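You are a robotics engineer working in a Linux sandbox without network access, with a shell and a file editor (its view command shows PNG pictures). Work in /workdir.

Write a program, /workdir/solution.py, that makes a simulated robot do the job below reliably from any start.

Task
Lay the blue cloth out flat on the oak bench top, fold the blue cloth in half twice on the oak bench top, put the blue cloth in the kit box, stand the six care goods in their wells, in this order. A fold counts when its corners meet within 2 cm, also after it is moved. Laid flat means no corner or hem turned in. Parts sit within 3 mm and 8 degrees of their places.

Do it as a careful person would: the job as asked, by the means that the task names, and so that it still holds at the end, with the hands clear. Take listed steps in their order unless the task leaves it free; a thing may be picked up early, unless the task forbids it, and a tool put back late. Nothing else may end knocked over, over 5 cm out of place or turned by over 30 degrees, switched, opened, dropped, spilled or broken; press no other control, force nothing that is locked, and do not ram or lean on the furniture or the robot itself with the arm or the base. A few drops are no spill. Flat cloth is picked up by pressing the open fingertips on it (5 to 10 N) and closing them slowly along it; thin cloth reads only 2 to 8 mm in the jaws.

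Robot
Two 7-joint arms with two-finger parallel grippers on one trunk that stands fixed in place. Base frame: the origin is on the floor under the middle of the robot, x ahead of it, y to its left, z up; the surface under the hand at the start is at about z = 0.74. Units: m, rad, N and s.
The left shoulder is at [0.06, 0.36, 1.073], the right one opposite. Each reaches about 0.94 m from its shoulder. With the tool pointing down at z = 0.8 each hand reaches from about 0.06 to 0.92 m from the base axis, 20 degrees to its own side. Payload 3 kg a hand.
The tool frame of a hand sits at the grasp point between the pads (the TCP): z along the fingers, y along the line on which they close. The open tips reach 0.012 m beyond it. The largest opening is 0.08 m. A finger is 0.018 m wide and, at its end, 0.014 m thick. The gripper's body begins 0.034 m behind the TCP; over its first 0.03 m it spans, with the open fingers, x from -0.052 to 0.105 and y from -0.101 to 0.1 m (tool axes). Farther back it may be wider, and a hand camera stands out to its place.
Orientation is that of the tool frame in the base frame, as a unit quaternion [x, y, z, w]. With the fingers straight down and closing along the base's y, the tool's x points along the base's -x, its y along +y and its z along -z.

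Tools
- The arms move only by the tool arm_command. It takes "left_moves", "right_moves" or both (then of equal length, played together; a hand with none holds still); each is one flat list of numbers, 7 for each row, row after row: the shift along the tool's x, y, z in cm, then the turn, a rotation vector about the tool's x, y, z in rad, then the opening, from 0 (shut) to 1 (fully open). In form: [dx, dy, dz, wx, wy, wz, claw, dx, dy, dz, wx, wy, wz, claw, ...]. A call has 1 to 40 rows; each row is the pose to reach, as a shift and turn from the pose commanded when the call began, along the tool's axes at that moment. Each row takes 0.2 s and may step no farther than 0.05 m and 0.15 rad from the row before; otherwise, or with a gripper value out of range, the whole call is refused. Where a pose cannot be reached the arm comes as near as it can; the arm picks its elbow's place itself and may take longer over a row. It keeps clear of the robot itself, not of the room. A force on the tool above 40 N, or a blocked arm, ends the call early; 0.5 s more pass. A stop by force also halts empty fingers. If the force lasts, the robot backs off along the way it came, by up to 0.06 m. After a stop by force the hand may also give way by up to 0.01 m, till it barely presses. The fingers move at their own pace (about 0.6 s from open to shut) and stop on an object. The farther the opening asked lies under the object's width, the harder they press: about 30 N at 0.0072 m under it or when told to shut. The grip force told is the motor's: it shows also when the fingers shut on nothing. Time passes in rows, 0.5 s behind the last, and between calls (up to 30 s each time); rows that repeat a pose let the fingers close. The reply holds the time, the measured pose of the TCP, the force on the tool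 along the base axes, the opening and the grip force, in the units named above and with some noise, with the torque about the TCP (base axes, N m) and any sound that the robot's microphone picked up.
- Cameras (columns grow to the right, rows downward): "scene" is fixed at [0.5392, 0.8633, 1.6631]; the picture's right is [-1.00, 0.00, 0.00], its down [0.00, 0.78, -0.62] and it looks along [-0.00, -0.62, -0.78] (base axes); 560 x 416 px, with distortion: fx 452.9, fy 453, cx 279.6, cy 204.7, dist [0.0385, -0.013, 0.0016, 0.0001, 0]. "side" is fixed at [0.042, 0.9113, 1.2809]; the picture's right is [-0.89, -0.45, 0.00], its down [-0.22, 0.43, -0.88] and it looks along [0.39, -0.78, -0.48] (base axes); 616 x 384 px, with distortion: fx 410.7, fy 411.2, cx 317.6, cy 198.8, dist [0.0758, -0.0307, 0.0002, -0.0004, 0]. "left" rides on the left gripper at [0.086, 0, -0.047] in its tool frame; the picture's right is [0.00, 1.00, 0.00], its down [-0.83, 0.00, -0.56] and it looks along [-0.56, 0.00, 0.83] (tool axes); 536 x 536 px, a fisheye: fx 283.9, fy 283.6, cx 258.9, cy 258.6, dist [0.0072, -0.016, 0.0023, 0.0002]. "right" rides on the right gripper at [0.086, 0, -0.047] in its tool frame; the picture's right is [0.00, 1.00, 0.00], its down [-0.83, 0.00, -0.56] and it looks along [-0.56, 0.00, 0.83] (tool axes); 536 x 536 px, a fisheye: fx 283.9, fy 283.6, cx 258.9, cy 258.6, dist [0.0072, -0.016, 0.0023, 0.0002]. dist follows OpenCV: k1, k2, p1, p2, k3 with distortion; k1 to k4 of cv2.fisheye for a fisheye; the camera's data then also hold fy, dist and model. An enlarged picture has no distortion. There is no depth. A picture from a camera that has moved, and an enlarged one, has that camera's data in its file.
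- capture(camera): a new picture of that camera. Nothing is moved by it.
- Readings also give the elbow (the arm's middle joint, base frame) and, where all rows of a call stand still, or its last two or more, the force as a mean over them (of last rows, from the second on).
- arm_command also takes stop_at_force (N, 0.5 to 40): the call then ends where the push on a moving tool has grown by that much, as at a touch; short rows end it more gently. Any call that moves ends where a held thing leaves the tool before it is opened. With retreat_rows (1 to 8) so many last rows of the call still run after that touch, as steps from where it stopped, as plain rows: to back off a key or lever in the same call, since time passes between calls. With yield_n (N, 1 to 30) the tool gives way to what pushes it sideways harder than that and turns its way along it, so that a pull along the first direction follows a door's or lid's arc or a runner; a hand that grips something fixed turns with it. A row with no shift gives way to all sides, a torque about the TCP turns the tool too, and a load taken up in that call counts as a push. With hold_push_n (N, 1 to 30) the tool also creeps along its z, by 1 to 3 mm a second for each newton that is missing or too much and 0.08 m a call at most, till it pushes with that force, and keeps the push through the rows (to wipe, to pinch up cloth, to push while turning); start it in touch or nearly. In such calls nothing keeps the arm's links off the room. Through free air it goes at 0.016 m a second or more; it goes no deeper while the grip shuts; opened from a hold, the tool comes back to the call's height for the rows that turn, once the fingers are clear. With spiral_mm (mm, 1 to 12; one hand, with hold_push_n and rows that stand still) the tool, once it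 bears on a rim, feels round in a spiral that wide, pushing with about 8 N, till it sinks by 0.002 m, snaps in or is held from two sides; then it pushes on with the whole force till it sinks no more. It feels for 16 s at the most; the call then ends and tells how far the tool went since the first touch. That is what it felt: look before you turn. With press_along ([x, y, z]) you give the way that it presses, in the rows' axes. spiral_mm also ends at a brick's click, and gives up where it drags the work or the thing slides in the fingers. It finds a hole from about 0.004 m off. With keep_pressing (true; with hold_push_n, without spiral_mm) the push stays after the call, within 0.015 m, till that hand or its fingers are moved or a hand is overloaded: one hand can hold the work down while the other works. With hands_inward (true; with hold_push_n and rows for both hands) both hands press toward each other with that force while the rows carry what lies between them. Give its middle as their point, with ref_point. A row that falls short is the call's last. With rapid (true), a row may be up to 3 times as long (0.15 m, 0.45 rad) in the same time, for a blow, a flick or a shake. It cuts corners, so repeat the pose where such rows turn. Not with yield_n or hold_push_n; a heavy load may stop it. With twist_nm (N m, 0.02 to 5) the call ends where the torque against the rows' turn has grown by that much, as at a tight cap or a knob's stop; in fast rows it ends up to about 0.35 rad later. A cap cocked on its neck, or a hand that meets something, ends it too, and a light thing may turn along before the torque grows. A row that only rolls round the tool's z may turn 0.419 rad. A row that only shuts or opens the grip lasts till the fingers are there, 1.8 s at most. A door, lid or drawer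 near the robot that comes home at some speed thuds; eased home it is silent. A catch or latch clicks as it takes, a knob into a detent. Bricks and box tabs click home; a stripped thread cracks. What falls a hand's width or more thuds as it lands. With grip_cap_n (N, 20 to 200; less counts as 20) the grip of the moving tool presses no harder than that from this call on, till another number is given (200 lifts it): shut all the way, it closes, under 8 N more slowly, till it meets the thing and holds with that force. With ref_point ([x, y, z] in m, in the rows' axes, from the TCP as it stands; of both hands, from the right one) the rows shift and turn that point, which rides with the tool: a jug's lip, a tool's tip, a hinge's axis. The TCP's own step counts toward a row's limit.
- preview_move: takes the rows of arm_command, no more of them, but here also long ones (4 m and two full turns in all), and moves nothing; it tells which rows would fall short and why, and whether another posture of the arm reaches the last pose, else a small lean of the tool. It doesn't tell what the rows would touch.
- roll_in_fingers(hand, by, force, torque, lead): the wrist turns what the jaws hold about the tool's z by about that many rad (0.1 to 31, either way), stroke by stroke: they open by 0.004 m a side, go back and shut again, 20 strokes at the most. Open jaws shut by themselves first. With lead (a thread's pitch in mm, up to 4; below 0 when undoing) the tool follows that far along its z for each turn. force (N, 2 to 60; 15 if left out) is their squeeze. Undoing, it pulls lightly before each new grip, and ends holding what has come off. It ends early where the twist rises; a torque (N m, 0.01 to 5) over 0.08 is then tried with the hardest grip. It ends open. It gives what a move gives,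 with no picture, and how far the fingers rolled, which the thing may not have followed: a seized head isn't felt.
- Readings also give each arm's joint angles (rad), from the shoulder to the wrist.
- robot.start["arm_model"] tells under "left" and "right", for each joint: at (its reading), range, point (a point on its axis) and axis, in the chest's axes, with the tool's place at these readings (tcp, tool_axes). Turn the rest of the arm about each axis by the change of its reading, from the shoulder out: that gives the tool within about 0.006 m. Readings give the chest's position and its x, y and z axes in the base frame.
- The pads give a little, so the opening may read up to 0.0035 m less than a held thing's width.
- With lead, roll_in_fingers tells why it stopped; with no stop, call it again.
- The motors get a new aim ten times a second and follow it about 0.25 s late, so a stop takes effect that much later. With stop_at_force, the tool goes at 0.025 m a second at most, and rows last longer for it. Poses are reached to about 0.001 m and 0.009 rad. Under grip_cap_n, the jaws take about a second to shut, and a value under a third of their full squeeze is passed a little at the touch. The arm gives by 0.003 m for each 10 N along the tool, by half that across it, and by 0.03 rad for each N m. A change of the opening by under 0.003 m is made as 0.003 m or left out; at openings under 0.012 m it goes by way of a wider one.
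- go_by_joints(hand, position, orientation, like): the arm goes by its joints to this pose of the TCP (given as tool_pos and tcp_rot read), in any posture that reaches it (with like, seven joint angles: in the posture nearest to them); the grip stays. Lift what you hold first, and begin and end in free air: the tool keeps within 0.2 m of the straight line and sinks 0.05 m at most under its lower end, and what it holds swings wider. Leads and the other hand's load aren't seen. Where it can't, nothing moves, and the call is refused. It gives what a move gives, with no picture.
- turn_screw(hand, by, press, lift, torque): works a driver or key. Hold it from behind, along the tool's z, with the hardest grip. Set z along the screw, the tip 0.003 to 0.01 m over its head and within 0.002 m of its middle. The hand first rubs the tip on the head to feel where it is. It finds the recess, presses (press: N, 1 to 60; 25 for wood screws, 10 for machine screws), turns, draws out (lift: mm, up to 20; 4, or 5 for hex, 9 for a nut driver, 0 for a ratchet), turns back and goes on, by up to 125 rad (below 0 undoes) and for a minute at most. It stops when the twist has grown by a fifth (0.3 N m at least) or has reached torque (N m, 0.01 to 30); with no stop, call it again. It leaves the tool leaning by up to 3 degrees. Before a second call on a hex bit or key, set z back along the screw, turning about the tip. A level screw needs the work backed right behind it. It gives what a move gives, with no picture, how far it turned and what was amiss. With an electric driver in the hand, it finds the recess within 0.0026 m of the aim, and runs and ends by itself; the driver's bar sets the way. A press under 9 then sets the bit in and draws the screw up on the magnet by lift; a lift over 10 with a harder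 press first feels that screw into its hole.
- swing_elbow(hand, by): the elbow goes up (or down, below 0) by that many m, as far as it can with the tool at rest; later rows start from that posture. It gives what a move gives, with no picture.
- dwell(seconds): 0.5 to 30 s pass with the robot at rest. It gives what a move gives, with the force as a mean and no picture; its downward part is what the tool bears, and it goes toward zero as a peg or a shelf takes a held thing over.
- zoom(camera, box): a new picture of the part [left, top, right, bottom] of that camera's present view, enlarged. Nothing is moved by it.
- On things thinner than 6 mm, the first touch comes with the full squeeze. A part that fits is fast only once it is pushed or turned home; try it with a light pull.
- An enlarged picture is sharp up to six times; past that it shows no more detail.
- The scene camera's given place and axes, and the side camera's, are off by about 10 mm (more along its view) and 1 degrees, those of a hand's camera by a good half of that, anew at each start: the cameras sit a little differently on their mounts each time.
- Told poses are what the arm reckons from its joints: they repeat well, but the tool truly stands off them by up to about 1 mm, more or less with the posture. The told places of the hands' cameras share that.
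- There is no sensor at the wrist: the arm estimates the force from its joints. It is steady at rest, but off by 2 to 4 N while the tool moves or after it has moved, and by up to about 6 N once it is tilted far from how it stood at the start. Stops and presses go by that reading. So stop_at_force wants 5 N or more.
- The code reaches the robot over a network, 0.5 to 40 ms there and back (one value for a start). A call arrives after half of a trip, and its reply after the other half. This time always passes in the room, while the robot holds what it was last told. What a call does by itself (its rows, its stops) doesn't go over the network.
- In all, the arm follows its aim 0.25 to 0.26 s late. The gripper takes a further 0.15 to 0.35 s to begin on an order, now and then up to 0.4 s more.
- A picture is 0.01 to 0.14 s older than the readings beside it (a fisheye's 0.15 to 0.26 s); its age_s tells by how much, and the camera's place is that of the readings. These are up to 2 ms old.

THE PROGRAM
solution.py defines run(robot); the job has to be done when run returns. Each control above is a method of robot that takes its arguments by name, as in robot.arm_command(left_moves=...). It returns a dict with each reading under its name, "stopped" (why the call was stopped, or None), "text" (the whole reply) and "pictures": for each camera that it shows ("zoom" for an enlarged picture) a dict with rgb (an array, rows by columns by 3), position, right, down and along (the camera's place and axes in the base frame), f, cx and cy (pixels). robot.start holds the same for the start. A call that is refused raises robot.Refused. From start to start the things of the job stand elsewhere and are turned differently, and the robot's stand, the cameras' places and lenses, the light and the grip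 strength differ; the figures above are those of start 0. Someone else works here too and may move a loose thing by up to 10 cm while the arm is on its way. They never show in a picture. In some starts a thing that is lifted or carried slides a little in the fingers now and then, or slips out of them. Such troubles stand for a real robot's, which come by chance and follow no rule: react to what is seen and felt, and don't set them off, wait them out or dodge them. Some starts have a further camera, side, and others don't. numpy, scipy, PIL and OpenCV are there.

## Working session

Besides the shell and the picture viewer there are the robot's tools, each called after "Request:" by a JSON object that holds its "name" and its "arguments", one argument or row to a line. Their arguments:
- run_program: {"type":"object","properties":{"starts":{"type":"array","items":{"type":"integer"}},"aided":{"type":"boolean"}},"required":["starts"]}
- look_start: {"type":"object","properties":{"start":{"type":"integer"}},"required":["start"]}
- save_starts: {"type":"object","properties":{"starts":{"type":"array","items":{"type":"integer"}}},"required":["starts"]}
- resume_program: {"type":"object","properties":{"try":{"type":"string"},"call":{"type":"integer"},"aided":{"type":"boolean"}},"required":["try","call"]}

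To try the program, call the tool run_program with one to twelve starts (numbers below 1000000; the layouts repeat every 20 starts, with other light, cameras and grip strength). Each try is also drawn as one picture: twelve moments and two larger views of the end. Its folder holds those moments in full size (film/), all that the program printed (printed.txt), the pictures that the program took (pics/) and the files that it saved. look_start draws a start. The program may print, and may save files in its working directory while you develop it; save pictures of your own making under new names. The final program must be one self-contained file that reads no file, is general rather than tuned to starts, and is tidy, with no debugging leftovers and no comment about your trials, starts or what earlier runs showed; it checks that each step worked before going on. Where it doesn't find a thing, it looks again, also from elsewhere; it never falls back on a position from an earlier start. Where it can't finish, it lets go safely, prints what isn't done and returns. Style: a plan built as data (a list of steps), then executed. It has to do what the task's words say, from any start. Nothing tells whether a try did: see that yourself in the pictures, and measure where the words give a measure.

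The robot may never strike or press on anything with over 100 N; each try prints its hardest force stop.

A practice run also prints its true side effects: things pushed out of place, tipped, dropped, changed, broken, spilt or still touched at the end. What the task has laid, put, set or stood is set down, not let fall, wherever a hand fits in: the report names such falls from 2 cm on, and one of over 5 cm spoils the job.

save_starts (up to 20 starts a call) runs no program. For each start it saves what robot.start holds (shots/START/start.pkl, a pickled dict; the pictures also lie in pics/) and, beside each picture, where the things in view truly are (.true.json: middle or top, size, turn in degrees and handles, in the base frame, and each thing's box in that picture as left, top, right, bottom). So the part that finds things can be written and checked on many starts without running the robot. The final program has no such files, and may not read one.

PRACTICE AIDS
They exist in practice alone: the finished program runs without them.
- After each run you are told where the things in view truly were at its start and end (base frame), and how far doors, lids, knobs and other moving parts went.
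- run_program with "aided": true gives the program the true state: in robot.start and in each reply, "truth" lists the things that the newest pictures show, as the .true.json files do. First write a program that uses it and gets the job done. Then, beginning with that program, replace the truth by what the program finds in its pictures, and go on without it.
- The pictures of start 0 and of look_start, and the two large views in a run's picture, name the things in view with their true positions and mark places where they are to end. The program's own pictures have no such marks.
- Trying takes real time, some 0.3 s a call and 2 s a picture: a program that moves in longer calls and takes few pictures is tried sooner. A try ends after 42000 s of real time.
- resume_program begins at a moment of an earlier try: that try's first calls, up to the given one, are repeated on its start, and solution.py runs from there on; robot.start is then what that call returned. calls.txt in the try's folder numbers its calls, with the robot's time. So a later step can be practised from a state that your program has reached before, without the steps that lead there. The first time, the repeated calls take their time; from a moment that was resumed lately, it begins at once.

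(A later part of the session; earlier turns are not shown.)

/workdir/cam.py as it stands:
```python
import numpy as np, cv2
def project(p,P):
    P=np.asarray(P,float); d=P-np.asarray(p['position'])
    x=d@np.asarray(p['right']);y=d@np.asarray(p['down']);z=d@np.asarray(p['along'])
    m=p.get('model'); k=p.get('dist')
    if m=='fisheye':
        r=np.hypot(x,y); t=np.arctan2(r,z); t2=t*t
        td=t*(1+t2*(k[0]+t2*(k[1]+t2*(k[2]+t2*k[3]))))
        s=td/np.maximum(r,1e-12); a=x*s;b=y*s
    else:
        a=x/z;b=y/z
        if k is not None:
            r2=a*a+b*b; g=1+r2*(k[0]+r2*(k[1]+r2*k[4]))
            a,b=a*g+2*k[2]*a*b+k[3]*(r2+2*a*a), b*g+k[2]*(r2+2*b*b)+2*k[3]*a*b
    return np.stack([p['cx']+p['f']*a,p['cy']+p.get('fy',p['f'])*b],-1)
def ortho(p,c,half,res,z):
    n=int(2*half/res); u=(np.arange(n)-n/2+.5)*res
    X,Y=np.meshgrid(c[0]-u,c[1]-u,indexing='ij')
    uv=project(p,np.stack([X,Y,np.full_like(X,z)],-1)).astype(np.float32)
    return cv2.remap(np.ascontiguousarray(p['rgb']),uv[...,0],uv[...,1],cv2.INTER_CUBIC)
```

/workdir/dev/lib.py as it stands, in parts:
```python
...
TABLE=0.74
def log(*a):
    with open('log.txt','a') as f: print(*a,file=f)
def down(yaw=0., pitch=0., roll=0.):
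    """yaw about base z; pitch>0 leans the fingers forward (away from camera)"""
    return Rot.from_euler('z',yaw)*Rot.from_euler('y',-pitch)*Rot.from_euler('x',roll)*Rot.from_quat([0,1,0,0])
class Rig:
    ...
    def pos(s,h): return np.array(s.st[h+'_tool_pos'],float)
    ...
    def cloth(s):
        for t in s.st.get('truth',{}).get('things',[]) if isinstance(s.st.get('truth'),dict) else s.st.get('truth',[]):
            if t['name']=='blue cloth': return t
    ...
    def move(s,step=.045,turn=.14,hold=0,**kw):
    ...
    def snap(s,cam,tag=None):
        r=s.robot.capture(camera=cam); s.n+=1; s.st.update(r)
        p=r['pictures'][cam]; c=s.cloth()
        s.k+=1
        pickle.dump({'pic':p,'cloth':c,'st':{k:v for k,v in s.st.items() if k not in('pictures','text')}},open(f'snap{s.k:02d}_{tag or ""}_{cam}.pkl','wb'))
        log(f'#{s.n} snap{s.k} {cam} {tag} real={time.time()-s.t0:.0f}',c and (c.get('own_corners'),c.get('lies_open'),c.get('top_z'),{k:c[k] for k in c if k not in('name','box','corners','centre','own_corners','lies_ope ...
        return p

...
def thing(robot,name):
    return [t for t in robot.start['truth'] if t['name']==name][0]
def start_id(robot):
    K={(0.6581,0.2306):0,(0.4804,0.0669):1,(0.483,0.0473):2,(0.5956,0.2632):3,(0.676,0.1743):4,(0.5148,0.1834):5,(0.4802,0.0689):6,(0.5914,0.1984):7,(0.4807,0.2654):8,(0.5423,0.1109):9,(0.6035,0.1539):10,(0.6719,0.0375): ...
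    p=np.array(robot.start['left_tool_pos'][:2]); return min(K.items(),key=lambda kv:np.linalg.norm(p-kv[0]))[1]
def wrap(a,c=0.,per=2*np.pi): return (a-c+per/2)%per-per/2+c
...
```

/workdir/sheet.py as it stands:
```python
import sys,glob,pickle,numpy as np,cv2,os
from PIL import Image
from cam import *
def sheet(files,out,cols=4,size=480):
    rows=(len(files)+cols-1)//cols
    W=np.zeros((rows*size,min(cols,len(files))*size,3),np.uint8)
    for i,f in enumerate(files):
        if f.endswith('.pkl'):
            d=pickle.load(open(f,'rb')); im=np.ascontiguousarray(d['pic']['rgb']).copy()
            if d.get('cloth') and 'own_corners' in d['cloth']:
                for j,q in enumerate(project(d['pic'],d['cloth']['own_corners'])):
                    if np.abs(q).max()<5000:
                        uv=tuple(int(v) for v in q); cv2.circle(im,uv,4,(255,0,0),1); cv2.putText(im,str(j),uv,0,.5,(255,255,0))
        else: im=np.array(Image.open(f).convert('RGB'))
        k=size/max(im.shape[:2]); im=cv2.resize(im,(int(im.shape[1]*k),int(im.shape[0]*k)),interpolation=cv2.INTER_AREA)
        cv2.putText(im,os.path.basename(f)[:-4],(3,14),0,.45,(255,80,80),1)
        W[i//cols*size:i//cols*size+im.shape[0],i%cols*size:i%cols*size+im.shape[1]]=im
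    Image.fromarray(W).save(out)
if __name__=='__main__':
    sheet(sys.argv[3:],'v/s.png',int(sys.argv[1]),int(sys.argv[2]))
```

View /workdir/v/s.png

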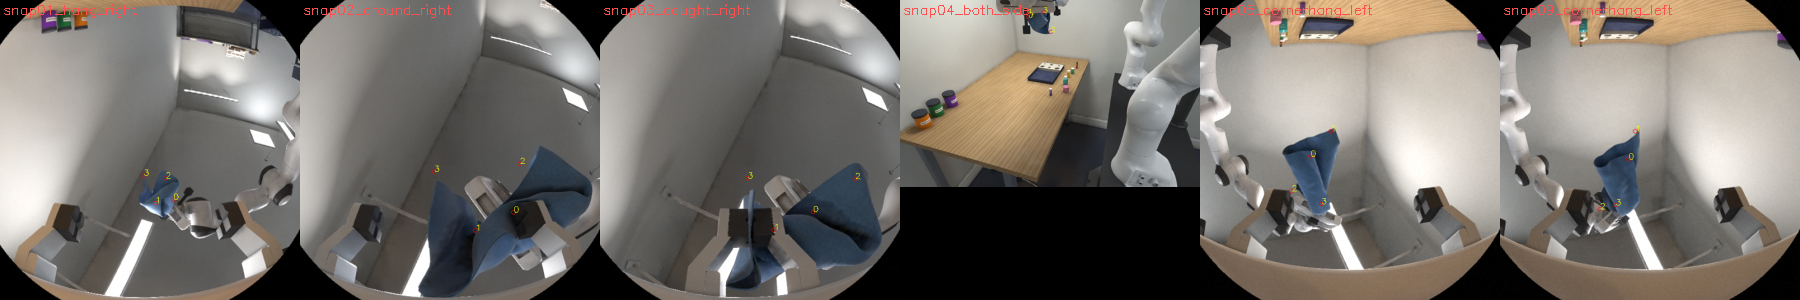

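```bash
cd /workdir; sed -n '2,16p' cam.py >> dev/lib.py; sed -i '$d' dev/lib.py; tail -4 dev/lib.py; cat >> dev/lib.py <<'E'
RES=.001
def unit(a): return np.array([np.cos(a),np.sin(a)])
def ang(v): return float(np.arctan2(v[1],v[0]))
def P3(xy,z): return np.array([xy[0],xy[1],z])
def plan_view(p,lo,hi,z):
    X,Y=np.meshgrid(np.arange(lo[0],hi[0],RES),np.arange(lo[1],hi[1],RES),indexing='ij')
    uv=project(p,np.stack([X,Y,np.full_like(X,z)],-1)).astype(np.float32)
    return cv2.remap(np.ascontiguousarray(p['rgb']),uv[...,0],uv[...,1],cv2.INTER_LINEAR)
def cloth_outline(p,lo,hi,z=.744):
    im=cv2.GaussianBlur(plan_view(p,lo,hi,z).astype(np.float32),(0,0),1)
    m=((im[...,2]-im[...,0])/(im[...,2]+im[...,0]+10)>.08)&(im[...,2]>45)
    m=cv2.morphologyEx(m.astype(np.uint8),cv2.MORPH_OPEN,np.ones((3,3),np.uint8))
    c=max(cv2.findContours(m,cv2.RETR_EXTERNAL,cv2.CHAIN_APPROX_NONE)[0],key=cv2.contourArea)
    return c[:,0,::-1]*RES+lo, cv2.contourArea(c)*RES**2
def tip_of(out,d):
    i=np.argmax(out@d); t=out[i]; dist=np.linalg.norm(out-t,axis=1); n=len(out)
    a=out[(i+np.argmax(np.roll(dist,-i)>.04))%n]; b=out[(i-np.argmax(np.roll(dist[::-1],i+1)>.04))%n]
    u,v=(a-t)/np.linalg.norm(a-t),(b-t)/np.linalg.norm(b-t)
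    return t,ang(u+v),np.arccos(np.clip(u@v,-1,1))
def view_pose(xy,yaw,h=.38,pitch=-.3):
    R=down(yaw,pitch); return P3(xy,TABLE+h)-R.apply([.086,0,-.047]),R
def pinch2(g,h,xy,yaw,op,force=7,zs=.758,via=None):
    c=op/.08
    g.move(**{h:(via or [])+[([*xy,.84],down(yaw),c),([*xy,zs],down(yaw),c)]})
    g.move(**{h:[(None,None,c)]*4+[(None,None,v) for v in np.linspace(c,0,9)[1:]]},hold=4,hold_push_n=force)
    return g.st[h+'_opening']
E
cat > dev/e4.py <<'E'
def run(robot):
    g=Rig(robot); B=thing(robot,'oak bench top')['top']; sid=start_id(robot)
    near=B[0]-.34; yL=B[1]+.59
    yR=max([B[1]-.08]+[t['centre'][1] for t in robot.start['truth'] if 'foot_top_z' in t and t['size'][0]<.05])+.03
    lo=np.array([near+.003,yR]); hi=np.array([near+.55,yL-.003]); ym=min((yR+yL)/2,yR+.26)
    OP,IN,F=[(.04,.03,7),(.055,.035,7),(.04,.03,10),(.07,.04,7)][sid%4]; log('variant',OP,IN,F)
    def look(h,xy,yaw,tag,pre=[]):
        g.move(**{h:pre+[view_pose(xy,yaw)+(1,)]}); return cloth_outline(g.snap(h,tag),lo,hi)
    def take(h,d,yaw0,xy,tag,pre=[]):
        for k in range(3):
            out,area=look(h,xy,yaw0,tag,pre); t,th,w=tip_of(out,d); th=wrap(th,yaw0)
            log('tip',t,th,w,'area',area)
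            o=pinch2(g,h,t+(IN+.005*k)*unit(th),th,min(.08,OP+.015*k),F)
            g.move(**{h:(g.pos(h)+[0,0,.03],)}); g.snap(h,'pinch')
            if g.st[h+'_opening']>.0008: return
            pre=[(g.pos(h)+[0,0,.05],None,.5)]
        raise RuntimeError('no pinch')
    def let_go(*hs):
        g.move(**{h:(None,None,.6) for h in hs})
    c=g.cloth(); cc=np.array(c['centre']); k=np.array(c['own_corners'][0]); k=k+(cc-k)*.1; yaw=wrap(ang(cc-k),-.5)
    g.move(left=[([k[0],k[1],.85],down(yaw),1),([k[0],k[1],.756],down(yaw),1)]); g.move(left=(None,None,0))
    xs=min(near+.48,.82)
    g.move(left=[(g.pos('left')+[0,0,.1],),([xs,ym,1.10],down(0,.3)),([near+.06,ym,.79],down(0))],step=.04)
    let_go('left')
    take('left',unit(0),-np.pi,[near+.26,ym],'tail1',[(g.pos('left')+[0,0,.12],),([near+.15,ym,1.0],down(-1.6))])
    T1=np.array([near+.09,yR+.11]); d=unit(.87); th=.87-np.pi
    g.move(left=[(g.pos('left')+[0,0,.1],),(P3(T1-.07*d,1.15),down(th)),(P3(T1-.07*d,1.13),),(P3(T1+.03*d,1.08),),(P3(T1+.36*d,.775),)],step=.04)
    take('right',-d,.87,T1+.03*d,'tail2',[([.45,-.1,1.1],)])
    a,b=g.pos('left'),g.pos('right'); W=min(np.linalg.norm((a-b)[:2])+.005,.36); log('W',W)
    yc=yR+.10+W/2
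    def both(x,z,yaw,p=0): return ([x,yc+W/2,z],down(-yaw)),([x,yc-W/2,z],Rot.from_rotvec(-p*P3(unit(.6+np.pi/2),0))*down(yaw))
    w=[(([*a[:2],.9],),([*b[:2],.9],)),both(near+.2,1.0,1.57,.3),both(near+.24,.97,1.57,.4),both(near+.04,.775,1.3)]
    g.move(left=[x[0] for x in w],right=[x[1] for x in w],step=.04)
    let_go('left')
    take('left',unit(0),-np.pi,[near+.16,yc+.04],'tri',[(g.pos('left')+[0,0,.12],)])
    a,b=g.pos('left'),g.pos('right'); log('W',np.linalg.norm((a-b)[:2])); W=.24; yc=yR+.10+W/2
    w=[(([*a[:2],.9],),([*b[:2],.9],)),both(near+.2,1.06,1.57,.3),both(near+.33,1.03,1.3,.6),both(near+.05,.765,.785)]
    g.move(left=[x[0] for x in w],right=[x[1] for x in w],step=.04)
    g.snap('side','laid')
    let_go('left','right')
    g.move(left=[(g.pos('left')+[0,0,.1],),view_pose([near+.18,yc],0)],right=[(g.pos('right')+[0,0,.1],),([.45,-.2,1.05],down(0))])
    g.snap('left','flat')
E
cat dev/lib.py dev/e4.py > solution.py; python3 -c "import solution"
```

```text
        if k is not None:
            r2=a*a+b*b; g=1+r2*(k[0]+r2*(k[1]+r2*k[4]))
            a,b=a*g+2*k[2]*a*b+k[3]*(r2+2*a*a), b*g+k[2]*(r2+2*b*b)+2*k[3]*a*b
    return np.stack([p['cx']+p['f']*a,p['cy']+p.get('fy',p['f'])*b],-1)
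```

Request:
{"name": "run_program", "arguments": {
  "starts": [0,1,2,3,4,5,6,7],
  "aided": true
}}

```text
start 0: the program crashed; ended at 63 s after 29 calls; force stops 0; side effects: kit cloth is still touched; picture: runs/005_start0/film.png
truly, at the start (base frame, m): blue cloth middle [0.616, 0.327, 0.76], its own corners [[0.531, 0.369, 0.746], [0.606, 0.312, 0.741], [0.586, 0.267, 0.743], [0.659, 0.414, 0.741]], 24% lying open; oak bench top top [0.69, -0.04, 0.74], turned -90.0 degrees; kit box top [0.6, -0.218, 0.744], turned -90.0 degrees; teal wash bottle middle [0.465, -0.134, 0.775], turned -50.0 degrees; yellow wax stick middle [0.522, -0.01, 0.768], turned 143.0 degrees; pink polish jar middle [0.406, -0.254, 0.761], turned -122.0 degrees; red dusting brush middle [0.379, -0.425, 0.768], turned 6.0 degrees; green silk reel middle [0.481, -0.507, 0.763], turned 149.0 degrees; purple pearl vial middle [0.374, -0.196, 0.765], turned 101.0 degrees; navy kit box middle [0.6, -0.27, 0.753], turned -90.0 degrees; purple seed bead jar middle [0.975, 0.28, 0.782], turned -81.0 degrees
truly, at the end (base frame, m): blue cloth middle [0.616, 0.332, 0.752], its own corners [[0.478, 0.255, 0.741], [0.606, 0.375, 0.75], [0.607, 0.393, 0.743], [0.668, 0.431, 0.741]], 30% lying open; oak bench top top [0.69, -0.04, 0.74], turned -90.0 degrees; kit box top [0.6, -0.218, 0.744], turned -90.0 degrees; teal wash bottle middle [0.465, -0.134, 0.775], turned -50.0 degrees; yellow wax stick middle [0.522, -0.01, 0.768], turned 143.0 degrees; pink polish jar middle [0.406, -0.254, 0.761], turned -122.0 degrees; red dusting brush middle [0.379, -0.425, 0.768], turned 6.0 degrees; green silk reel middle [0.481, -0.507, 0.763], turned 149.0 degrees; purple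 pearl vial middle [0.374, -0.196, 0.765], turned 101.0 degrees; orange seed bead jar middle [0.97, 0.46, 0.782], turned -99.0 degrees; green seed bead jar middle [0.985, 0.37, 0.782], turned -90.0 degrees; purple seed bead jar middle [0.975, 0.28, 0.782], turned -81.0 degrees
Traceback (most recent call last):
  File "solution.py", line 148, in run
    take('right',-d,.87,T1+.03*d,'tail2',[([.45,-.1,1.1],)])
    ~~~~^^^^^^^^^^^^^^^^^^^^^^^^^^^^^^^^^^^^^^^^^^^^^^^^^^^^
  File "solution.py", line 137, in take
    raise RuntimeError('no pinch')
RuntimeError: no pinch

start 1: the program ran to its end; ended at 80 s after 30 calls; force stops 0; side effects: none; picture: runs/005_start1/film.png
truly, at the start (base frame, m): blue cloth middle [0.677, 0.166, 0.76], its own corners [[0.602, 0.236, 0.744], [0.647, 0.173, 0.743], [0.642, 0.098, 0.772], [0.762, 0.228, 0.741]], 25% lying open; oak bench top top [0.74, -0.14, 0.74], turned -90.0 degrees; kit box top [0.65, -0.318, 0.744], turned -90.0 degrees; teal wash bottle middle [0.498, -0.26, 0.775], turned -16.0 degrees; yellow wax stick middle [0.443, -0.365, 0.768], turned 30.0 degrees; pink polish jar middle [0.594, -0.109, 0.761], turned 7.0 degrees; red dusting brush middle [0.512, -0.447, 0.768], turned 33.0 degrees; green silk reel middle [0.418, -0.279, 0.763], turned 161.0 degrees; purple pearl vial middle [0.568, -0.182, 0.765], turned 167.0 degrees; navy kit box middle [0.65, -0.37, 0.753], turned -90.0 degrees
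truly, at the end (base frame, m): blue cloth middle [0.507, 0.099, 0.747], its own corners [[0.583, -0.016, 0.741], [0.469, 0.002, 0.745], [0.456, 0.251, 0.775], [0.661, 0.172, 0.744]], 59% lying open; oak bench top top [0.74, -0.14, 0.74], turned -90.0 degrees; kit box top [0.65, -0.318, 0.744], turned -90.0 degrees; teal wash bottle middle [0.498, -0.26, 0.775], turned -16.0 degrees; yellow wax stick middle [0.443, -0.365, 0.768], turned 30.0 degrees; pink polish jar middle [0.594, -0.109, 0.761], turned 7.0 degrees; red dusting brush middle [0.512, -0.447, 0.768], turned 33.0 degrees; green silk reel middle [0.418, -0.279, 0.763], turned 161.0 degrees; purple pearl vial middle [0.568, -0.182, 0.765], turned 167.0 degrees; navy kit box middle [0.65, -0.37, 0.753], turned -90.0 degrees

start 2: the program crashed; ended at 43 s after 22 calls; force stops 0; side effects: none; picture: runs/005_start2/film.png
truly, at the start (base frame, m): blue cloth middle [0.53, 0.279, 0.759], its own corners [[0.459, 0.334, 0.76], [0.521, 0.277, 0.74], [0.5, 0.222, 0.742], [0.576, 0.364, 0.741]], 26% lying open; oak bench top top [0.59, -0.09, 0.74], turned -90.0 degrees; kit box top [0.5, -0.268, 0.744], turned -90.0 degrees; teal wash bottle middle [0.283, -0.321, 0.775], turned 44.0 degrees; yellow wax stick middle [0.377, -0.058, 0.768], turned -34.0 degrees; pink polish jar middle [0.299, -0.205, 0.761], turned 108.0 degrees; red dusting brush middle [0.355, -0.404, 0.768], turned 11.0 degrees; green silk reel middle [0.36, -0.578, 0.763], turned 87.0 degrees; purple pearl vial middle [0.33, -0.513, 0.765], turned -81.0 degrees; navy kit box middle [0.5, -0.32, 0.753], turned -90.0 degrees
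truly, at the end (base frame, m): blue cloth middle [0.437, 0.218, 0.751], its own corners [[0.283, 0.28, 0.744], [0.479, 0.28, 0.741], [0.525, 0.209, 0.742], [0.553, 0.235, 0.745]], 30% lying open; oak bench top top [0.59, -0.09, 0.74], turned -90.0 degrees; kit box top [0.5, -0.268, 0.744], turned -90.0 degrees; teal wash bottle middle [0.283, -0.321, 0.775], turned 44.0 degrees; yellow wax stick middle [0.377, -0.058, 0.768], turned -34.0 degrees; pink polish jar middle [0.299, -0.205, 0.761], turned 108.0 degrees; red dusting brush middle [0.355, -0.404, 0.768], turned 11.0 degrees; green silk reel middle [0.36, -0.578, 0.763], turned 87.0 degrees; purple pearl vial middle [0.33, -0.513, 0.765], turned -81.0 degrees; purple seed bead jar middle [0.875, 0.23, 0.782], turned -81.0 degrees; navy kit box middle [0.5, -0.32, 0.753], turned -90.0 degrees; green seed bead jar middle [0.885, 0.32, 0.782], turned -90.0 degrees; orange seed bead jar middle [0.87, 0.41, 0.782], turned -99.0 degrees
Traceback (most recent call last):
  File "solution.py", line 145, in run
    take('left',unit(0),-np.pi,[near+.26,ym],'tail1',[(g.pos('left')+[0,0,.12],),([near+.15,ym,1.0],down(-1.6))])
    ~~~~^^^^^^^^^^^^^^^^^^^^^^^^^^^^^^^^^^^^^^^^^^^^^^^^^^^^^^^^^^^^^^^^^^^^^^^^^^^^^^^^^^^^^^^^^^^^^^^^^^^^^^^^^
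  File "solution.py", line 137, in take
    raise RuntimeError('no pinch')
RuntimeError: no pinch

start 3: the program ran to its end; ended at 88 s after 30 calls; force stops 0; side effects: none; picture: runs/005_start3/film.png
truly, at the start (base frame, m): blue cloth middle [0.566, 0.358, 0.76], its own corners [[0.463, 0.354, 0.749], [0.539, 0.319, 0.743], [0.6, 0.264, 0.757], [0.611, 0.438, 0.741]], 25% lying open; oak bench top top [0.69, 0.01, 0.74], turned -90.0 degrees; kit box top [0.6, -0.168, 0.744], turned -90.0 degrees; teal wash bottle middle [0.383, -0.354, 0.775], turned 135.0 degrees; yellow wax stick middle [0.533, -0.441, 0.768], turned 7.0 degrees; pink polish jar middle [0.516, 0.053, 0.761], turned -88.0 degrees; red dusting brush middle [0.371, -0.238, 0.768], turned -4.0 degrees; green silk reel middle [0.455, -0.262, 0.763], turned 111.0 degrees; purple pearl vial middle [0.405, -0.305, 0.765], turned -14.0 degrees; navy kit box middle [0.6, -0.22, 0.753], turned -90.0 degrees
truly, at the end (base frame, m): blue cloth middle [0.57, 0.406, 0.765], its own corners [[0.608, 0.332, 0.741], [0.58, 0.504, 0.741], [0.558, 0.433, 0.741], [0.531, 0.359, 0.75]], 22% lying open; oak bench top top [0.69, 0.01, 0.74], turned -90.0 degrees; kit box top [0.6, -0.168, 0.744], turned -90.0 degrees; teal wash bottle middle [0.383, -0.354, 0.775], turned 135.0 degrees; yellow wax stick middle [0.533, -0.441, 0.768], turned 7.0 degrees; pink polish jar middle [0.516, 0.053, 0.761], turned -88.0 degrees; red dusting brush middle [0.371, -0.238, 0.768], turned -4.0 degrees; green silk reel middle [0.455, -0.262, 0.763], turned 111.0 degrees; purple pearl vial middle [0.405, -0.305, 0.765], turned -14.0 degrees; navy kit box middle [0.6, -0.22, 0.753],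 turned -90.0 degrees

start 4: the program ran to its end; ended at 84 s after 30 calls; force stops 0; side effects: none; picture: runs/005_start4/film.png
truly, at the start (base frame, m): blue cloth middle [0.604, 0.157, 0.759], its own corners [[0.535, 0.229, 0.755], [0.58, 0.163, 0.741], [0.575, 0.091, 0.745], [0.69, 0.21, 0.741]], 29% lying open; oak bench top top [0.74, -0.09, 0.74], turned -90.0 degrees; kit box top [0.65, -0.268, 0.744], turned -90.0 degrees; teal wash bottle middle [0.471, -0.191, 0.775], turned -63.0 degrees; yellow wax stick middle [0.48, -0.312, 0.768], turned 83.0 degrees; pink polish jar middle [0.446, -0.111, 0.761], turned -118.0 degrees; red dusting brush middle [0.457, -0.486, 0.768], turned 1.0 degrees; green silk reel middle [0.466, -0.379, 0.763], turned -96.0 degrees; purple pearl vial middle [0.526, -0.042, 0.765], turned 79.0 degrees; navy kit box middle [0.65, -0.32, 0.753], turned -90.0 degrees; purple seed bead jar middle [1.025, 0.23, 0.782], turned -81.0 degrees; green seed bead jar middle [1.035, 0.32, 0.782], turned -90.0 degrees
truly, at the end (base frame, m): blue cloth middle [0.508, 0.222, 0.745], its own corners [[0.423, 0.072, 0.748], [0.476, 0.331, 0.75], [0.594, 0.368, 0.741], [0.63, 0.09, 0.744]], 68% lying open; oak bench top top [0.74, -0.09, 0.74], turned -90.0 degrees; kit box top [0.65, -0.268, 0.744], turned -90.0 degrees; teal wash bottle middle [0.471, -0.191, 0.775], turned -63.0 degrees; yellow wax stick middle [0.48, -0.312, 0.768], turned 83.0 degrees; pink polish jar middle [0.446, -0.111, 0.761], turned -118.0 degrees; red dusting brush middle [0.457, -0.486, 0.768], turned 1.0 degrees; green silk reel middle [0.466, -0.379, 0.763], turned -96.0 degrees; purple pearl vial middle [0.526, -0.042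, 0.765], turned 79.0 degrees; navy kit box middle [0.65, -0.32, 0.753], turned -90.0 degrees

start 5: the program crashed; ended at 62 s after 29 calls; force stops 0; side effects: kit cloth is still touched; picture: runs/005_start5/film.png
truly, at the start (base frame, m): blue cloth middle [0.547, 0.423, 0.757], its own corners [[0.471, 0.487, 0.746], [0.535, 0.417, 0.74], [0.527, 0.293, 0.741], [0.634, 0.503, 0.741]], 32% lying open; oak bench top top [0.64, 0.06, 0.74], turned -90.0 degrees; kit box top [0.55, -0.118, 0.744], turned -90.0 degrees; teal wash bottle middle [0.33, -0.331, 0.775], turned 81.0 degrees; yellow wax stick middle [0.417, -0.362, 0.768], turned 157.0 degrees; pink polish jar middle [0.388, -0.159, 0.761], turned -132.0 degrees; red dusting brush middle [0.49, -0.429, 0.768], turned 26.0 degrees; green silk reel middle [0.33, -0.229, 0.763], turned 24.0 degrees; purple pearl vial middle [0.412, 0.035, 0.765], turned -66.0 degrees; navy kit box middle [0.55, -0.17, 0.753], turned -90.0 degrees
truly, at the end (base frame, m): blue cloth middle [0.513, 0.325, 0.75], its own corners [[0.414, 0.215, 0.771], [0.435, 0.353, 0.741], [0.637, 0.464, 0.789], [0.513, 0.307, 0.74]], 38% lying open; oak bench top top [0.64, 0.06, 0.74], turned -90.0 degrees; kit box top [0.55, -0.118, 0.744], turned -90.0 degrees; teal wash bottle middle [0.33, -0.331, 0.775], turned 81.0 degrees; yellow wax stick middle [0.417, -0.362, 0.768], turned 157.0 degrees; pink polish jar middle [0.388, -0.159, 0.761], turned -132.0 degrees; red dusting brush middle [0.49, -0.429, 0.768], turned 26.0 degrees; green silk reel middle [0.33, -0.229, 0.763], turned 24.0 degrees; purple pearl vial middle [0.412, 0.035, 0.765], turned -66.0 degrees; purple seed bead jar middle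 [0.925, 0.38, 0.782], turned -81.0 degrees; green seed bead jar middle [0.935, 0.47, 0.782], turned -90.0 degrees; orange seed bead jar middle [0.92, 0.56, 0.782], turned -99.0 degrees
Traceback (most recent call last):
  File "solution.py", line 148, in run
    take('right',-d,.87,T1+.03*d,'tail2',[([.45,-.1,1.1],)])
    ~~~~^^^^^^^^^^^^^^^^^^^^^^^^^^^^^^^^^^^^^^^^^^^^^^^^^^^^
  File "solution.py", line 137, in take
    raise RuntimeError('no pinch')
RuntimeError: no pinch

start 6: the program crashed; ended at 83 s after 37 calls; force stops 0; side effects: kit cloth is still touched; picture: runs/005_start6/film.png
truly, at the start (base frame, m): blue cloth middle [0.456, 0.239, 0.761], its own corners [[0.374, 0.268, 0.753], [0.447, 0.235, 0.741], [0.422, 0.182, 0.741], [0.501, 0.337, 0.741]], 24% lying open; oak bench top top [0.59, -0.09, 0.74], turned -90.0 degrees; kit box top [0.5, -0.268, 0.744], turned -90.0 degrees; teal wash bottle middle [0.408, -0.503, 0.775], turned -80.0 degrees; yellow wax stick middle [0.364, -0.231, 0.768], turned 68.0 degrees; pink polish jar middle [0.374, -0.119, 0.761], turned 7.0 degrees; red dusting brush middle [0.303, -0.413, 0.768], turned -24.0 degrees; green silk reel middle [0.36, -0.288, 0.763], turned 93.0 degrees; purple pearl vial middle [0.29, -0.493, 0.765], turned -11.0 degrees; navy kit box middle [0.5, -0.32, 0.753], turned -90.0 degrees
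truly, at the end (base frame, m): blue cloth middle [0.318, 0.106, 0.748], its own corners [[0.309, -0.005, 0.742], [0.468, 0.109, 0.751], [0.27, 0.298, 0.752], [0.302, 0.052, 0.74]], 48% lying open; oak bench top top [0.59, -0.09, 0.74], turned -90.0 degrees; kit box top [0.5, -0.268, 0.744], turned -90.0 degrees; teal wash bottle middle [0.408, -0.503, 0.775], turned -80.0 degrees; yellow wax stick middle [0.364, -0.231, 0.768], turned 68.0 degrees; pink polish jar middle [0.374, -0.119, 0.761], turned 7.0 degrees; red dusting brush middle [0.303, -0.413, 0.768], turned -24.0 degrees; green silk reel middle [0.36, -0.288, 0.763], turned 93.0 degrees; purple pearl vial middle [0.29, -0.493, 0.765], turned -11.0 degrees; navy kit box middle [0.5, -0.32, 0.753], turned -90.0 degrees
Traceback (most recent call last):
  File "solution.py", line 155, in run
    take('left',unit(0),-np.pi,[near+.16,yc+.04],'tri',[(g.pos('left')+[0,0,.12],)])
    ~~~~^^^^^^^^^^^^^^^^^^^^^^^^^^^^^^^^^^^^^^^^^^^^^^^^^^^^^^^^^^^^^^^^^^^^^^^^^^^^
  File "solution.py", line 137, in take
    raise RuntimeError('no pinch')
RuntimeError: no pinch

start 7: the program crashed; ended at 41 s after 22 calls; force stops 0; side effects: none; picture: runs/005_start7/film.png
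truly, at the start (base frame, m): blue cloth middle [0.534, 0.314, 0.757], its own corners [[0.43, 0.328, 0.745], [0.517, 0.303, 0.741], [0.589, 0.198, 0.742], [0.58, 0.395, 0.741]], 30% lying open; oak bench top top [0.59, -0.09, 0.74], turned -90.0 degrees; kit box top [0.5, -0.268, 0.744], turned -90.0 degrees; teal wash bottle middle [0.292, -0.108, 0.775], turned 39.0 degrees; yellow wax stick middle [0.282, -0.403, 0.768], turned 43.0 degrees; pink polish jar middle [0.32, -0.32, 0.761], turned 63.0 degrees; red dusting brush middle [0.402, -0.496, 0.768], turned 13.0 degrees; green silk reel middle [0.301, -0.252, 0.763], turned 32.0 degrees; purple pearl vial middle [0.361, -0.07, 0.765], turned -60.0 degrees; navy kit box middle [0.5, -0.32, 0.753], turned -90.0 degrees; purple seed bead jar middle [0.875, 0.23, 0.782], turned -81.0 degrees; green seed bead jar middle [0.885, 0.32, 0.782], turned -90.0 degrees; orange seed bead jar middle [0.87, 0.41, 0.782], turned -99.0 degrees
truly, at the end (base frame, m): blue cloth middle [0.438, 0.201, 0.749], its own corners [[0.258, 0.239, 0.741], [0.448, 0.239, 0.742], [0.582, 0.218, 0.749], [0.533, 0.266, 0.741]], 38% lying open; oak bench top top [0.59, -0.09, 0.74], turned -90.0 degrees; kit box top [0.5, -0.268, 0.744], turned -90.0 degrees; teal wash bottle middle [0.292, -0.108, 0.775], turned 39.0 degrees; yellow wax stick middle [0.282, -0.403, 0.768], turned 43.0 degrees; pink polish jar middle [0.32, -0.32, 0.761], turned 63.0 degrees; red dusting brush middle [0.402, -0.496, 0.768], turned 13.0 degrees; green silk reel middle [0.301, -0.252, 0.763], turned 32.0 degrees; purple pearl vial middle [0.361, -0.07, 0.765], turned -60.0 degrees; navy kit box middle [0.5, -0.32, 0.753], turned -90.0 degrees;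 purple seed bead jar middle [0.875, 0.23, 0.782], turned -81.0 degrees; green seed bead jar middle [0.885, 0.32, 0.782], turned -90.0 degrees
Traceback (most recent call last):
  File "solution.py", line 145, in run
    take('left',unit(0),-np.pi,[near+.26,ym],'tail1',[(g.pos('left')+[0,0,.12],),([near+.15,ym,1.0],down(-1.6))])
    ~~~~^^^^^^^^^^^^^^^^^^^^^^^^^^^^^^^^^^^^^^^^^^^^^^^^^^^^^^^^^^^^^^^^^^^^^^^^^^^^^^^^^^^^^^^^^^^^^^^^^^^^^^^^^
  File "solution.py", line 137, in take
    raise RuntimeError('no pinch')
RuntimeError: no pinch
```

```bash
cd /workdir; for s in 0 1 2 3 4 5 6 7; do echo == $s $(head -1 runs/005_start$s/log.txt); grep -E -A1 "[LR]: 16 rows" runs/005_start$s/log.txt | grep rows | sed -E 's/real=[0-9]* //; s/stop=None //; s/[lr]=\[[0-9.-]+, [0-9.-]+, /z=[/; s/F=\[[0-9.-]+, [0-9.-]+, /Fz=/' | cut -c1-110 | paste - - | cut -c1-170; done; python3 sheet.py 7 270 $(for s in 0 2 5 7 6; do ls runs/005_start$s/snap* | tail -7; done)
```

```text
== 0 variant 0.04 0.03 7
#8 L: 16 rows clk=30.1 z=[0.7551] Fz=7.2] o=0.0056 g=4.6	#9 L: 1 rows clk=31.3 z=[0.7827] Fz=-0.5] o=0.0025 g=30.1
#15 R: 16 rows clk=47.8 z=[1.0153] Fz=2.3] o=0.0 g=23.6	#16 R: 1 rows clk=48.5 z=[1.0459] Fz=-0.9] o=0.0 g=23.3
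#21 R: 16 rows clk=54.8 z=[1.0769] Fz=1.1] o=0.0 g=23.8	#22 R: 1 rows clk=55.5 z=[1.1059] Fz=0.1] o=0.0 g=22.7
#27 R: 16 rows clk=62.2 z=[1.0882] Fz=1.0] o=0.0 g=23.1	#28 R: 1 rows clk=62.9 z=[1.1186] Fz=0.4] o=0.0 g=23.5
== 1 variant 0.055 0.035 7
#8 L: 16 rows clk=27.0 z=[0.7544] Fz=7.2] o=0.0101 g=23.3	#9 L: 1 rows clk=27.7 z=[0.7793] Fz=0.3] o=0.0097 g=22.6
#15 R: 16 rows clk=49.6 z=[0.7542] Fz=7.2] o=0.0057 g=3.4	#16 R: 1 rows clk=50.9 z=[0.781] Fz=1.9] o=0.0031 g=24.8
#23 L: 16 rows clk=68.0 z=[0.7535] Fz=8.1] o=0.0112 g=22.4	#24 L: 1 rows clk=68.7 z=[0.7796] Fz=-0.3] o=0.011 g=21.9
== 2 variant 0.04 0.03 10
#8 L: 16 rows clk=27.7 z=[0.7791] Fz=-0.3] o=0.0 g=22.8	#9 L: 1 rows clk=28.4 z=[0.8093] Fz=0.4] o=0.0 g=22.8
#14 L: 16 rows clk=34.9 z=[0.8298] Fz=1.3] o=0.0 g=22.5	#15 L: 1 rows clk=35.6 z=[0.8597] Fz=0.0] o=0.0 g=22.2
#20 L: 16 rows clk=42.3 z=[0.8749] Fz=-0.4] o=0.0 g=22.7	#21 L: 1 rows clk=43.0 z=[0.9054] Fz=-0.1] o=0.0 g=22.1
== 3 variant 0.07 0.04 7
#8 L: 16 rows clk=30.9 z=[0.7534] Fz=7.0] o=0.0033 g=7.7	#9 L: 1 rows clk=31.6 z=[0.7792] Fz=-0.7] o=0.0033 g=7.9
#15 R: 16 rows clk=53.6 z=[0.754] Fz=6.2] o=0.0026 g=14.2	#16 R: 1 rows clk=54.3 z=[0.7788] Fz=-2.1] o=0.0024 g=14.2
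#23 L: 16 rows clk=77.0 z=[0.7541] Fz=6.1] o=0.0075 g=3.0	#24 L: 1 rows clk=78.2 z=[0.781] Fz=0.6] o=0.0031 g=24.2
== 4 variant 0.04 0.03 7
#8 L: 16 rows clk=26.5 z=[0.7538] Fz=6.7] o=0.0022 g=45.3	#9 L: 1 rows clk=27.4 z=[0.7792] Fz=-1.6] o=0.0022 g=45.1
#15 R: 16 rows clk=52.3 z=[0.754] Fz=7.7] o=0.0019 g=45.0	#16 R: 1 rows clk=53.2 z=[0.7806] Fz=-1.2] o=0.0019 g=44.8
#23 L: 16 rows clk=71.6 z=[0.7543] Fz=6.5] o=0.0019 g=45.4	#24 L: 1 rows clk=72.3 z=[0.7791] Fz=-4.7] o=0.0015 g=45.1
== 5 variant 0.055 0.035 7
#8 L: 16 rows clk=29.4 z=[0.7534] Fz=7.2] o=0.0087 g=12.4	#9 L: 1 rows clk=30.6 z=[0.7804] Fz=-0.1] o=0.0025 g=31.7
#15 R: 16 rows clk=46.9 z=[0.922] Fz=1.4] o=0.0 g=24.8	#16 R: 1 rows clk=47.6 z=[0.9514] Fz=-0.2] o=0.0 g=25.0
#21 R: 16 rows clk=54.0 z=[0.9315] Fz=0.6] o=0.0 g=24.7	#22 R: 1 rows clk=54.8 z=[0.9619] Fz=-0.7] o=0.0 g=24.8
#27 R: 16 rows clk=61.4 z=[0.9447] Fz=1.8] o=0.0 g=24.3	#28 R: 1 rows clk=62.5 z=[0.9745] Fz=-0.1] o=0.0 g=24.7
== 6 variant 0.04 0.03 10
#8 L: 16 rows clk=29.6 z=[0.7538] Fz=9.5] o=0.002 g=29.7	#9 L: 1 rows clk=30.4 z=[0.7793] Fz=-0.1] o=0.002 g=30.3
#15 R: 16 rows clk=52.6 z=[0.7546] Fz=11.5] o=0.0069 g=21.6	#16 R: 1 rows clk=53.3 z=[0.7795] Fz=-1.7] o=0.0061 g=19.3
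#23 L: 16 rows clk=68.0 stop=stopped in row 12 (left hand): the arm was blocked (arm near the other z=[0.7802]	#24 L: 1 rows clk=68.9 z=[0.8101] Fz=-2.4] o=0.0 g=23.8
#29 L: 16 rows clk=76.2 stop=stopped in row 2 (left hand): the arm was blocked (arm near the other  z=[0.9114]	#30 L: 1 rows clk=77.6 z=[0.9416] Fz=-0.7] o=0.0 g=23.4
#35 L: 16 rows clk=81.8 z=[0.9133] Fz=0.4] o=0.0699 g=0.0	#36 L: 1 rows clk=83.3 z=[0.9435] Fz=-0.9] o=0.0 g=23.2
== 7 variant 0.07 0.04 7
#8 L: 16 rows clk=23.5 z=[0.8075] Fz=0.7] o=0.0 g=27.2	#9 L: 1 rows clk=25.0 z=[0.8381] Fz=1.7] o=0.0 g=27.7
#14 L: 16 rows clk=30.9 z=[0.8807] Fz=1.7] o=0.0 g=27.3	#15 L: 1 rows clk=31.6 z=[0.9105] Fz=0.5] o=0.0 g=27.6
#20 L: 16 rows clk=39.8 z=[0.9119] Fz=2.5] o=0.0 g=30.6	#21 L: 1 rows clk=40.5 z=[0.9424] Fz=1.0] o=0.0 g=30.6
```

View /workdir/v/s.png

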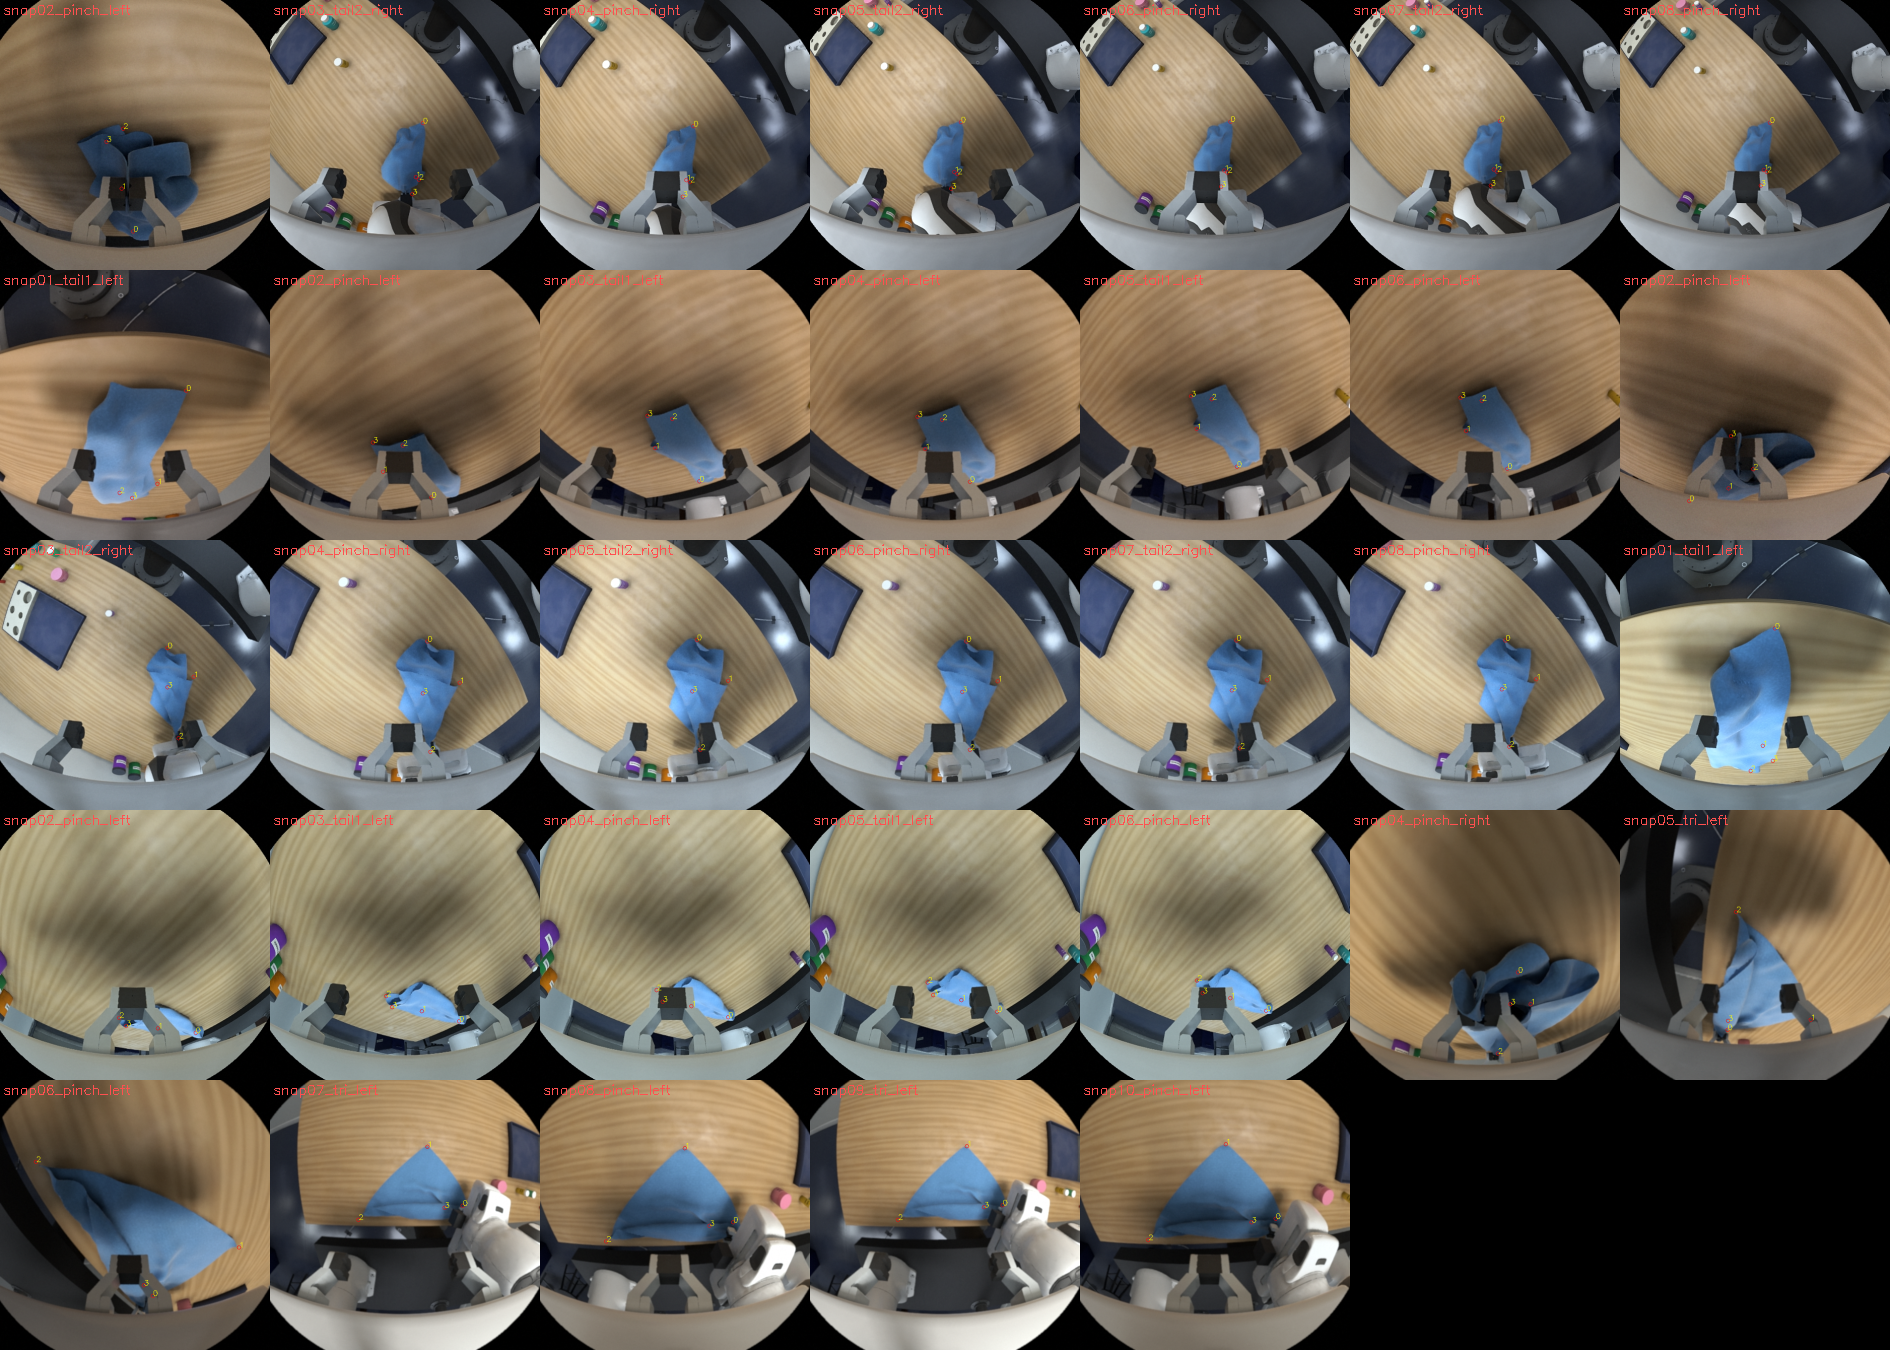

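```bash
cd /workdir; for s in 0 2 3 5 6 7; do echo == $s; grep "stop=stopped" runs/005_start$s/log.txt | head -3 | sed -E 's/real=[0-9]* //; s/F=.*//' | cut -c1-170; done; python3 - <<'E'
import pickle,glob
for s,k in ((0,3),(5,3),(2,1),(2,2),(7,1),(7,2),(6,5),(6,6)):
    d=pickle.load(open(glob.glob(f'runs/005_start{s}/snap{k:02d}*')[0],'rb'))['st']
    print(s,k,*[(d[h+'_tool_pos'],d[h+'_elbow'],d[h+'_joint angles']) for h in('left','right')])
E
python3 sheet.py 7 270 $(for s in 1 3 4; do ls runs/005_start$s/snap* | grep -v side; done)
```

```text
== 0
== 2
== 3
#26 LR: 30 rows clk=82.5 stop=stopped in row 17 (right hand): the held thing left the tool; the comm l=[0.5757, 0.4229, 1.0545] 
== 5
== 6
#23 L: 16 rows clk=68.0 stop=stopped in row 12 (left hand): the arm was blocked (arm near the other l=[0.3278, 0.2121, 0.7802] 
#29 L: 16 rows clk=76.2 stop=stopped in row 2 (left hand): the arm was blocked (arm near the other  l=[0.4027, 0.137, 0.9114] 
== 7
0 3 ([0.6717, 0.406, 0.7742], [0.3209, 0.334, 1.267], [0.176, 0.686, -0.246, 1.939, 0.307, 0.55, -2.55]) ([0.501, 0.1901, 1.0517], [0.26, -0.147, 1.219], [0.707, 0.871, 0.393, 0.799, -0.257, 1.799, 0.162])
5 3 ([0.6228, 0.4496, 0.7762], [0.3091, 0.2751, 1.266], [0.515, 0.723, -0.639, 2.068, 0.764, 0.602, -2.941]) ([0.4522, 0.1365, 1.0657], [0.216, -0.2291, 1.3281], [0.511, 0.436, 0.475, 1.499, -0.145, 1.454, 0.412])
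2 1 ([0.3103, 0.2326, 0.7967], [0.1601, 0.3399, 1.3832], [-0.182, 0.07, 0.475, 3.032, -0.571, 0.059, 0.855]) ([0.4179, -0.3605, 1.0742], [-0.05, -0.357, 1.3799], [-0.016, -0.599, 0.012, 2.637, 0.009, 1.105, -0.009])
2 2 ([0.5779, 0.1763, 0.8093], [0.1271, 0.0412, 1.0979], [1.614, 1.443, -1.389, 2.098, 1.553, 1.351, 2.068]) ([0.4181, -0.3606, 1.0741], [-0.0501, -0.357, 1.381], [-0.016, -0.599, 0.012, 2.637, 0.009, 1.103, -0.009])
7 1 ([0.3103, 0.22, 0.801], [0.1521, 0.334, 1.3851], [-0.298, 0.051, 0.677, 3.032, -0.415, 0.079, 0.789]) ([0.4454, -0.2691, 1.0391], [0.0031, -0.3591, 1.3951], [0.129, -0.429, 0.099, 2.597, 0.051, 0.972, 0.192])
7 2 ([0.6795, 0.0295, 0.8381], [0.204, 0.0679, 1.0929], [1.363, 1.464, -1.407, 1.477, 1.452, 1.417, 2.07]) ([0.4454, -0.2691, 1.0391], [0.0031, -0.3591, 1.3951], [0.129, -0.428, 0.099, 2.597, 0.051, 0.972, 0.192])
6 5 ([0.2917, 0.2658, 0.8193], [-0.0909, 0.1352, 1.255], [2.47, 0.935, -1.492, 3.03, 1.562, 0.932, -1.831]) ([0.2901, 0.0107, 0.7754], [0.2099, -0.2351, 1.335], [0.539, 0.394, 0.367, 2.546, -0.562, 0.262, 0.127])
6 6 ([0.3277, 0.212, 0.8101], [0.103, 0.2609, 1.381], [1.967, 0.152, -1.234, 2.946, 0.796, 0.202, -1.932]) ([0.2903, 0.0106, 0.7754], [0.2098, -0.2359, 1.335], [0.539, 0.396, 0.367, 2.546, -0.562, 0.262, 0.126])
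```

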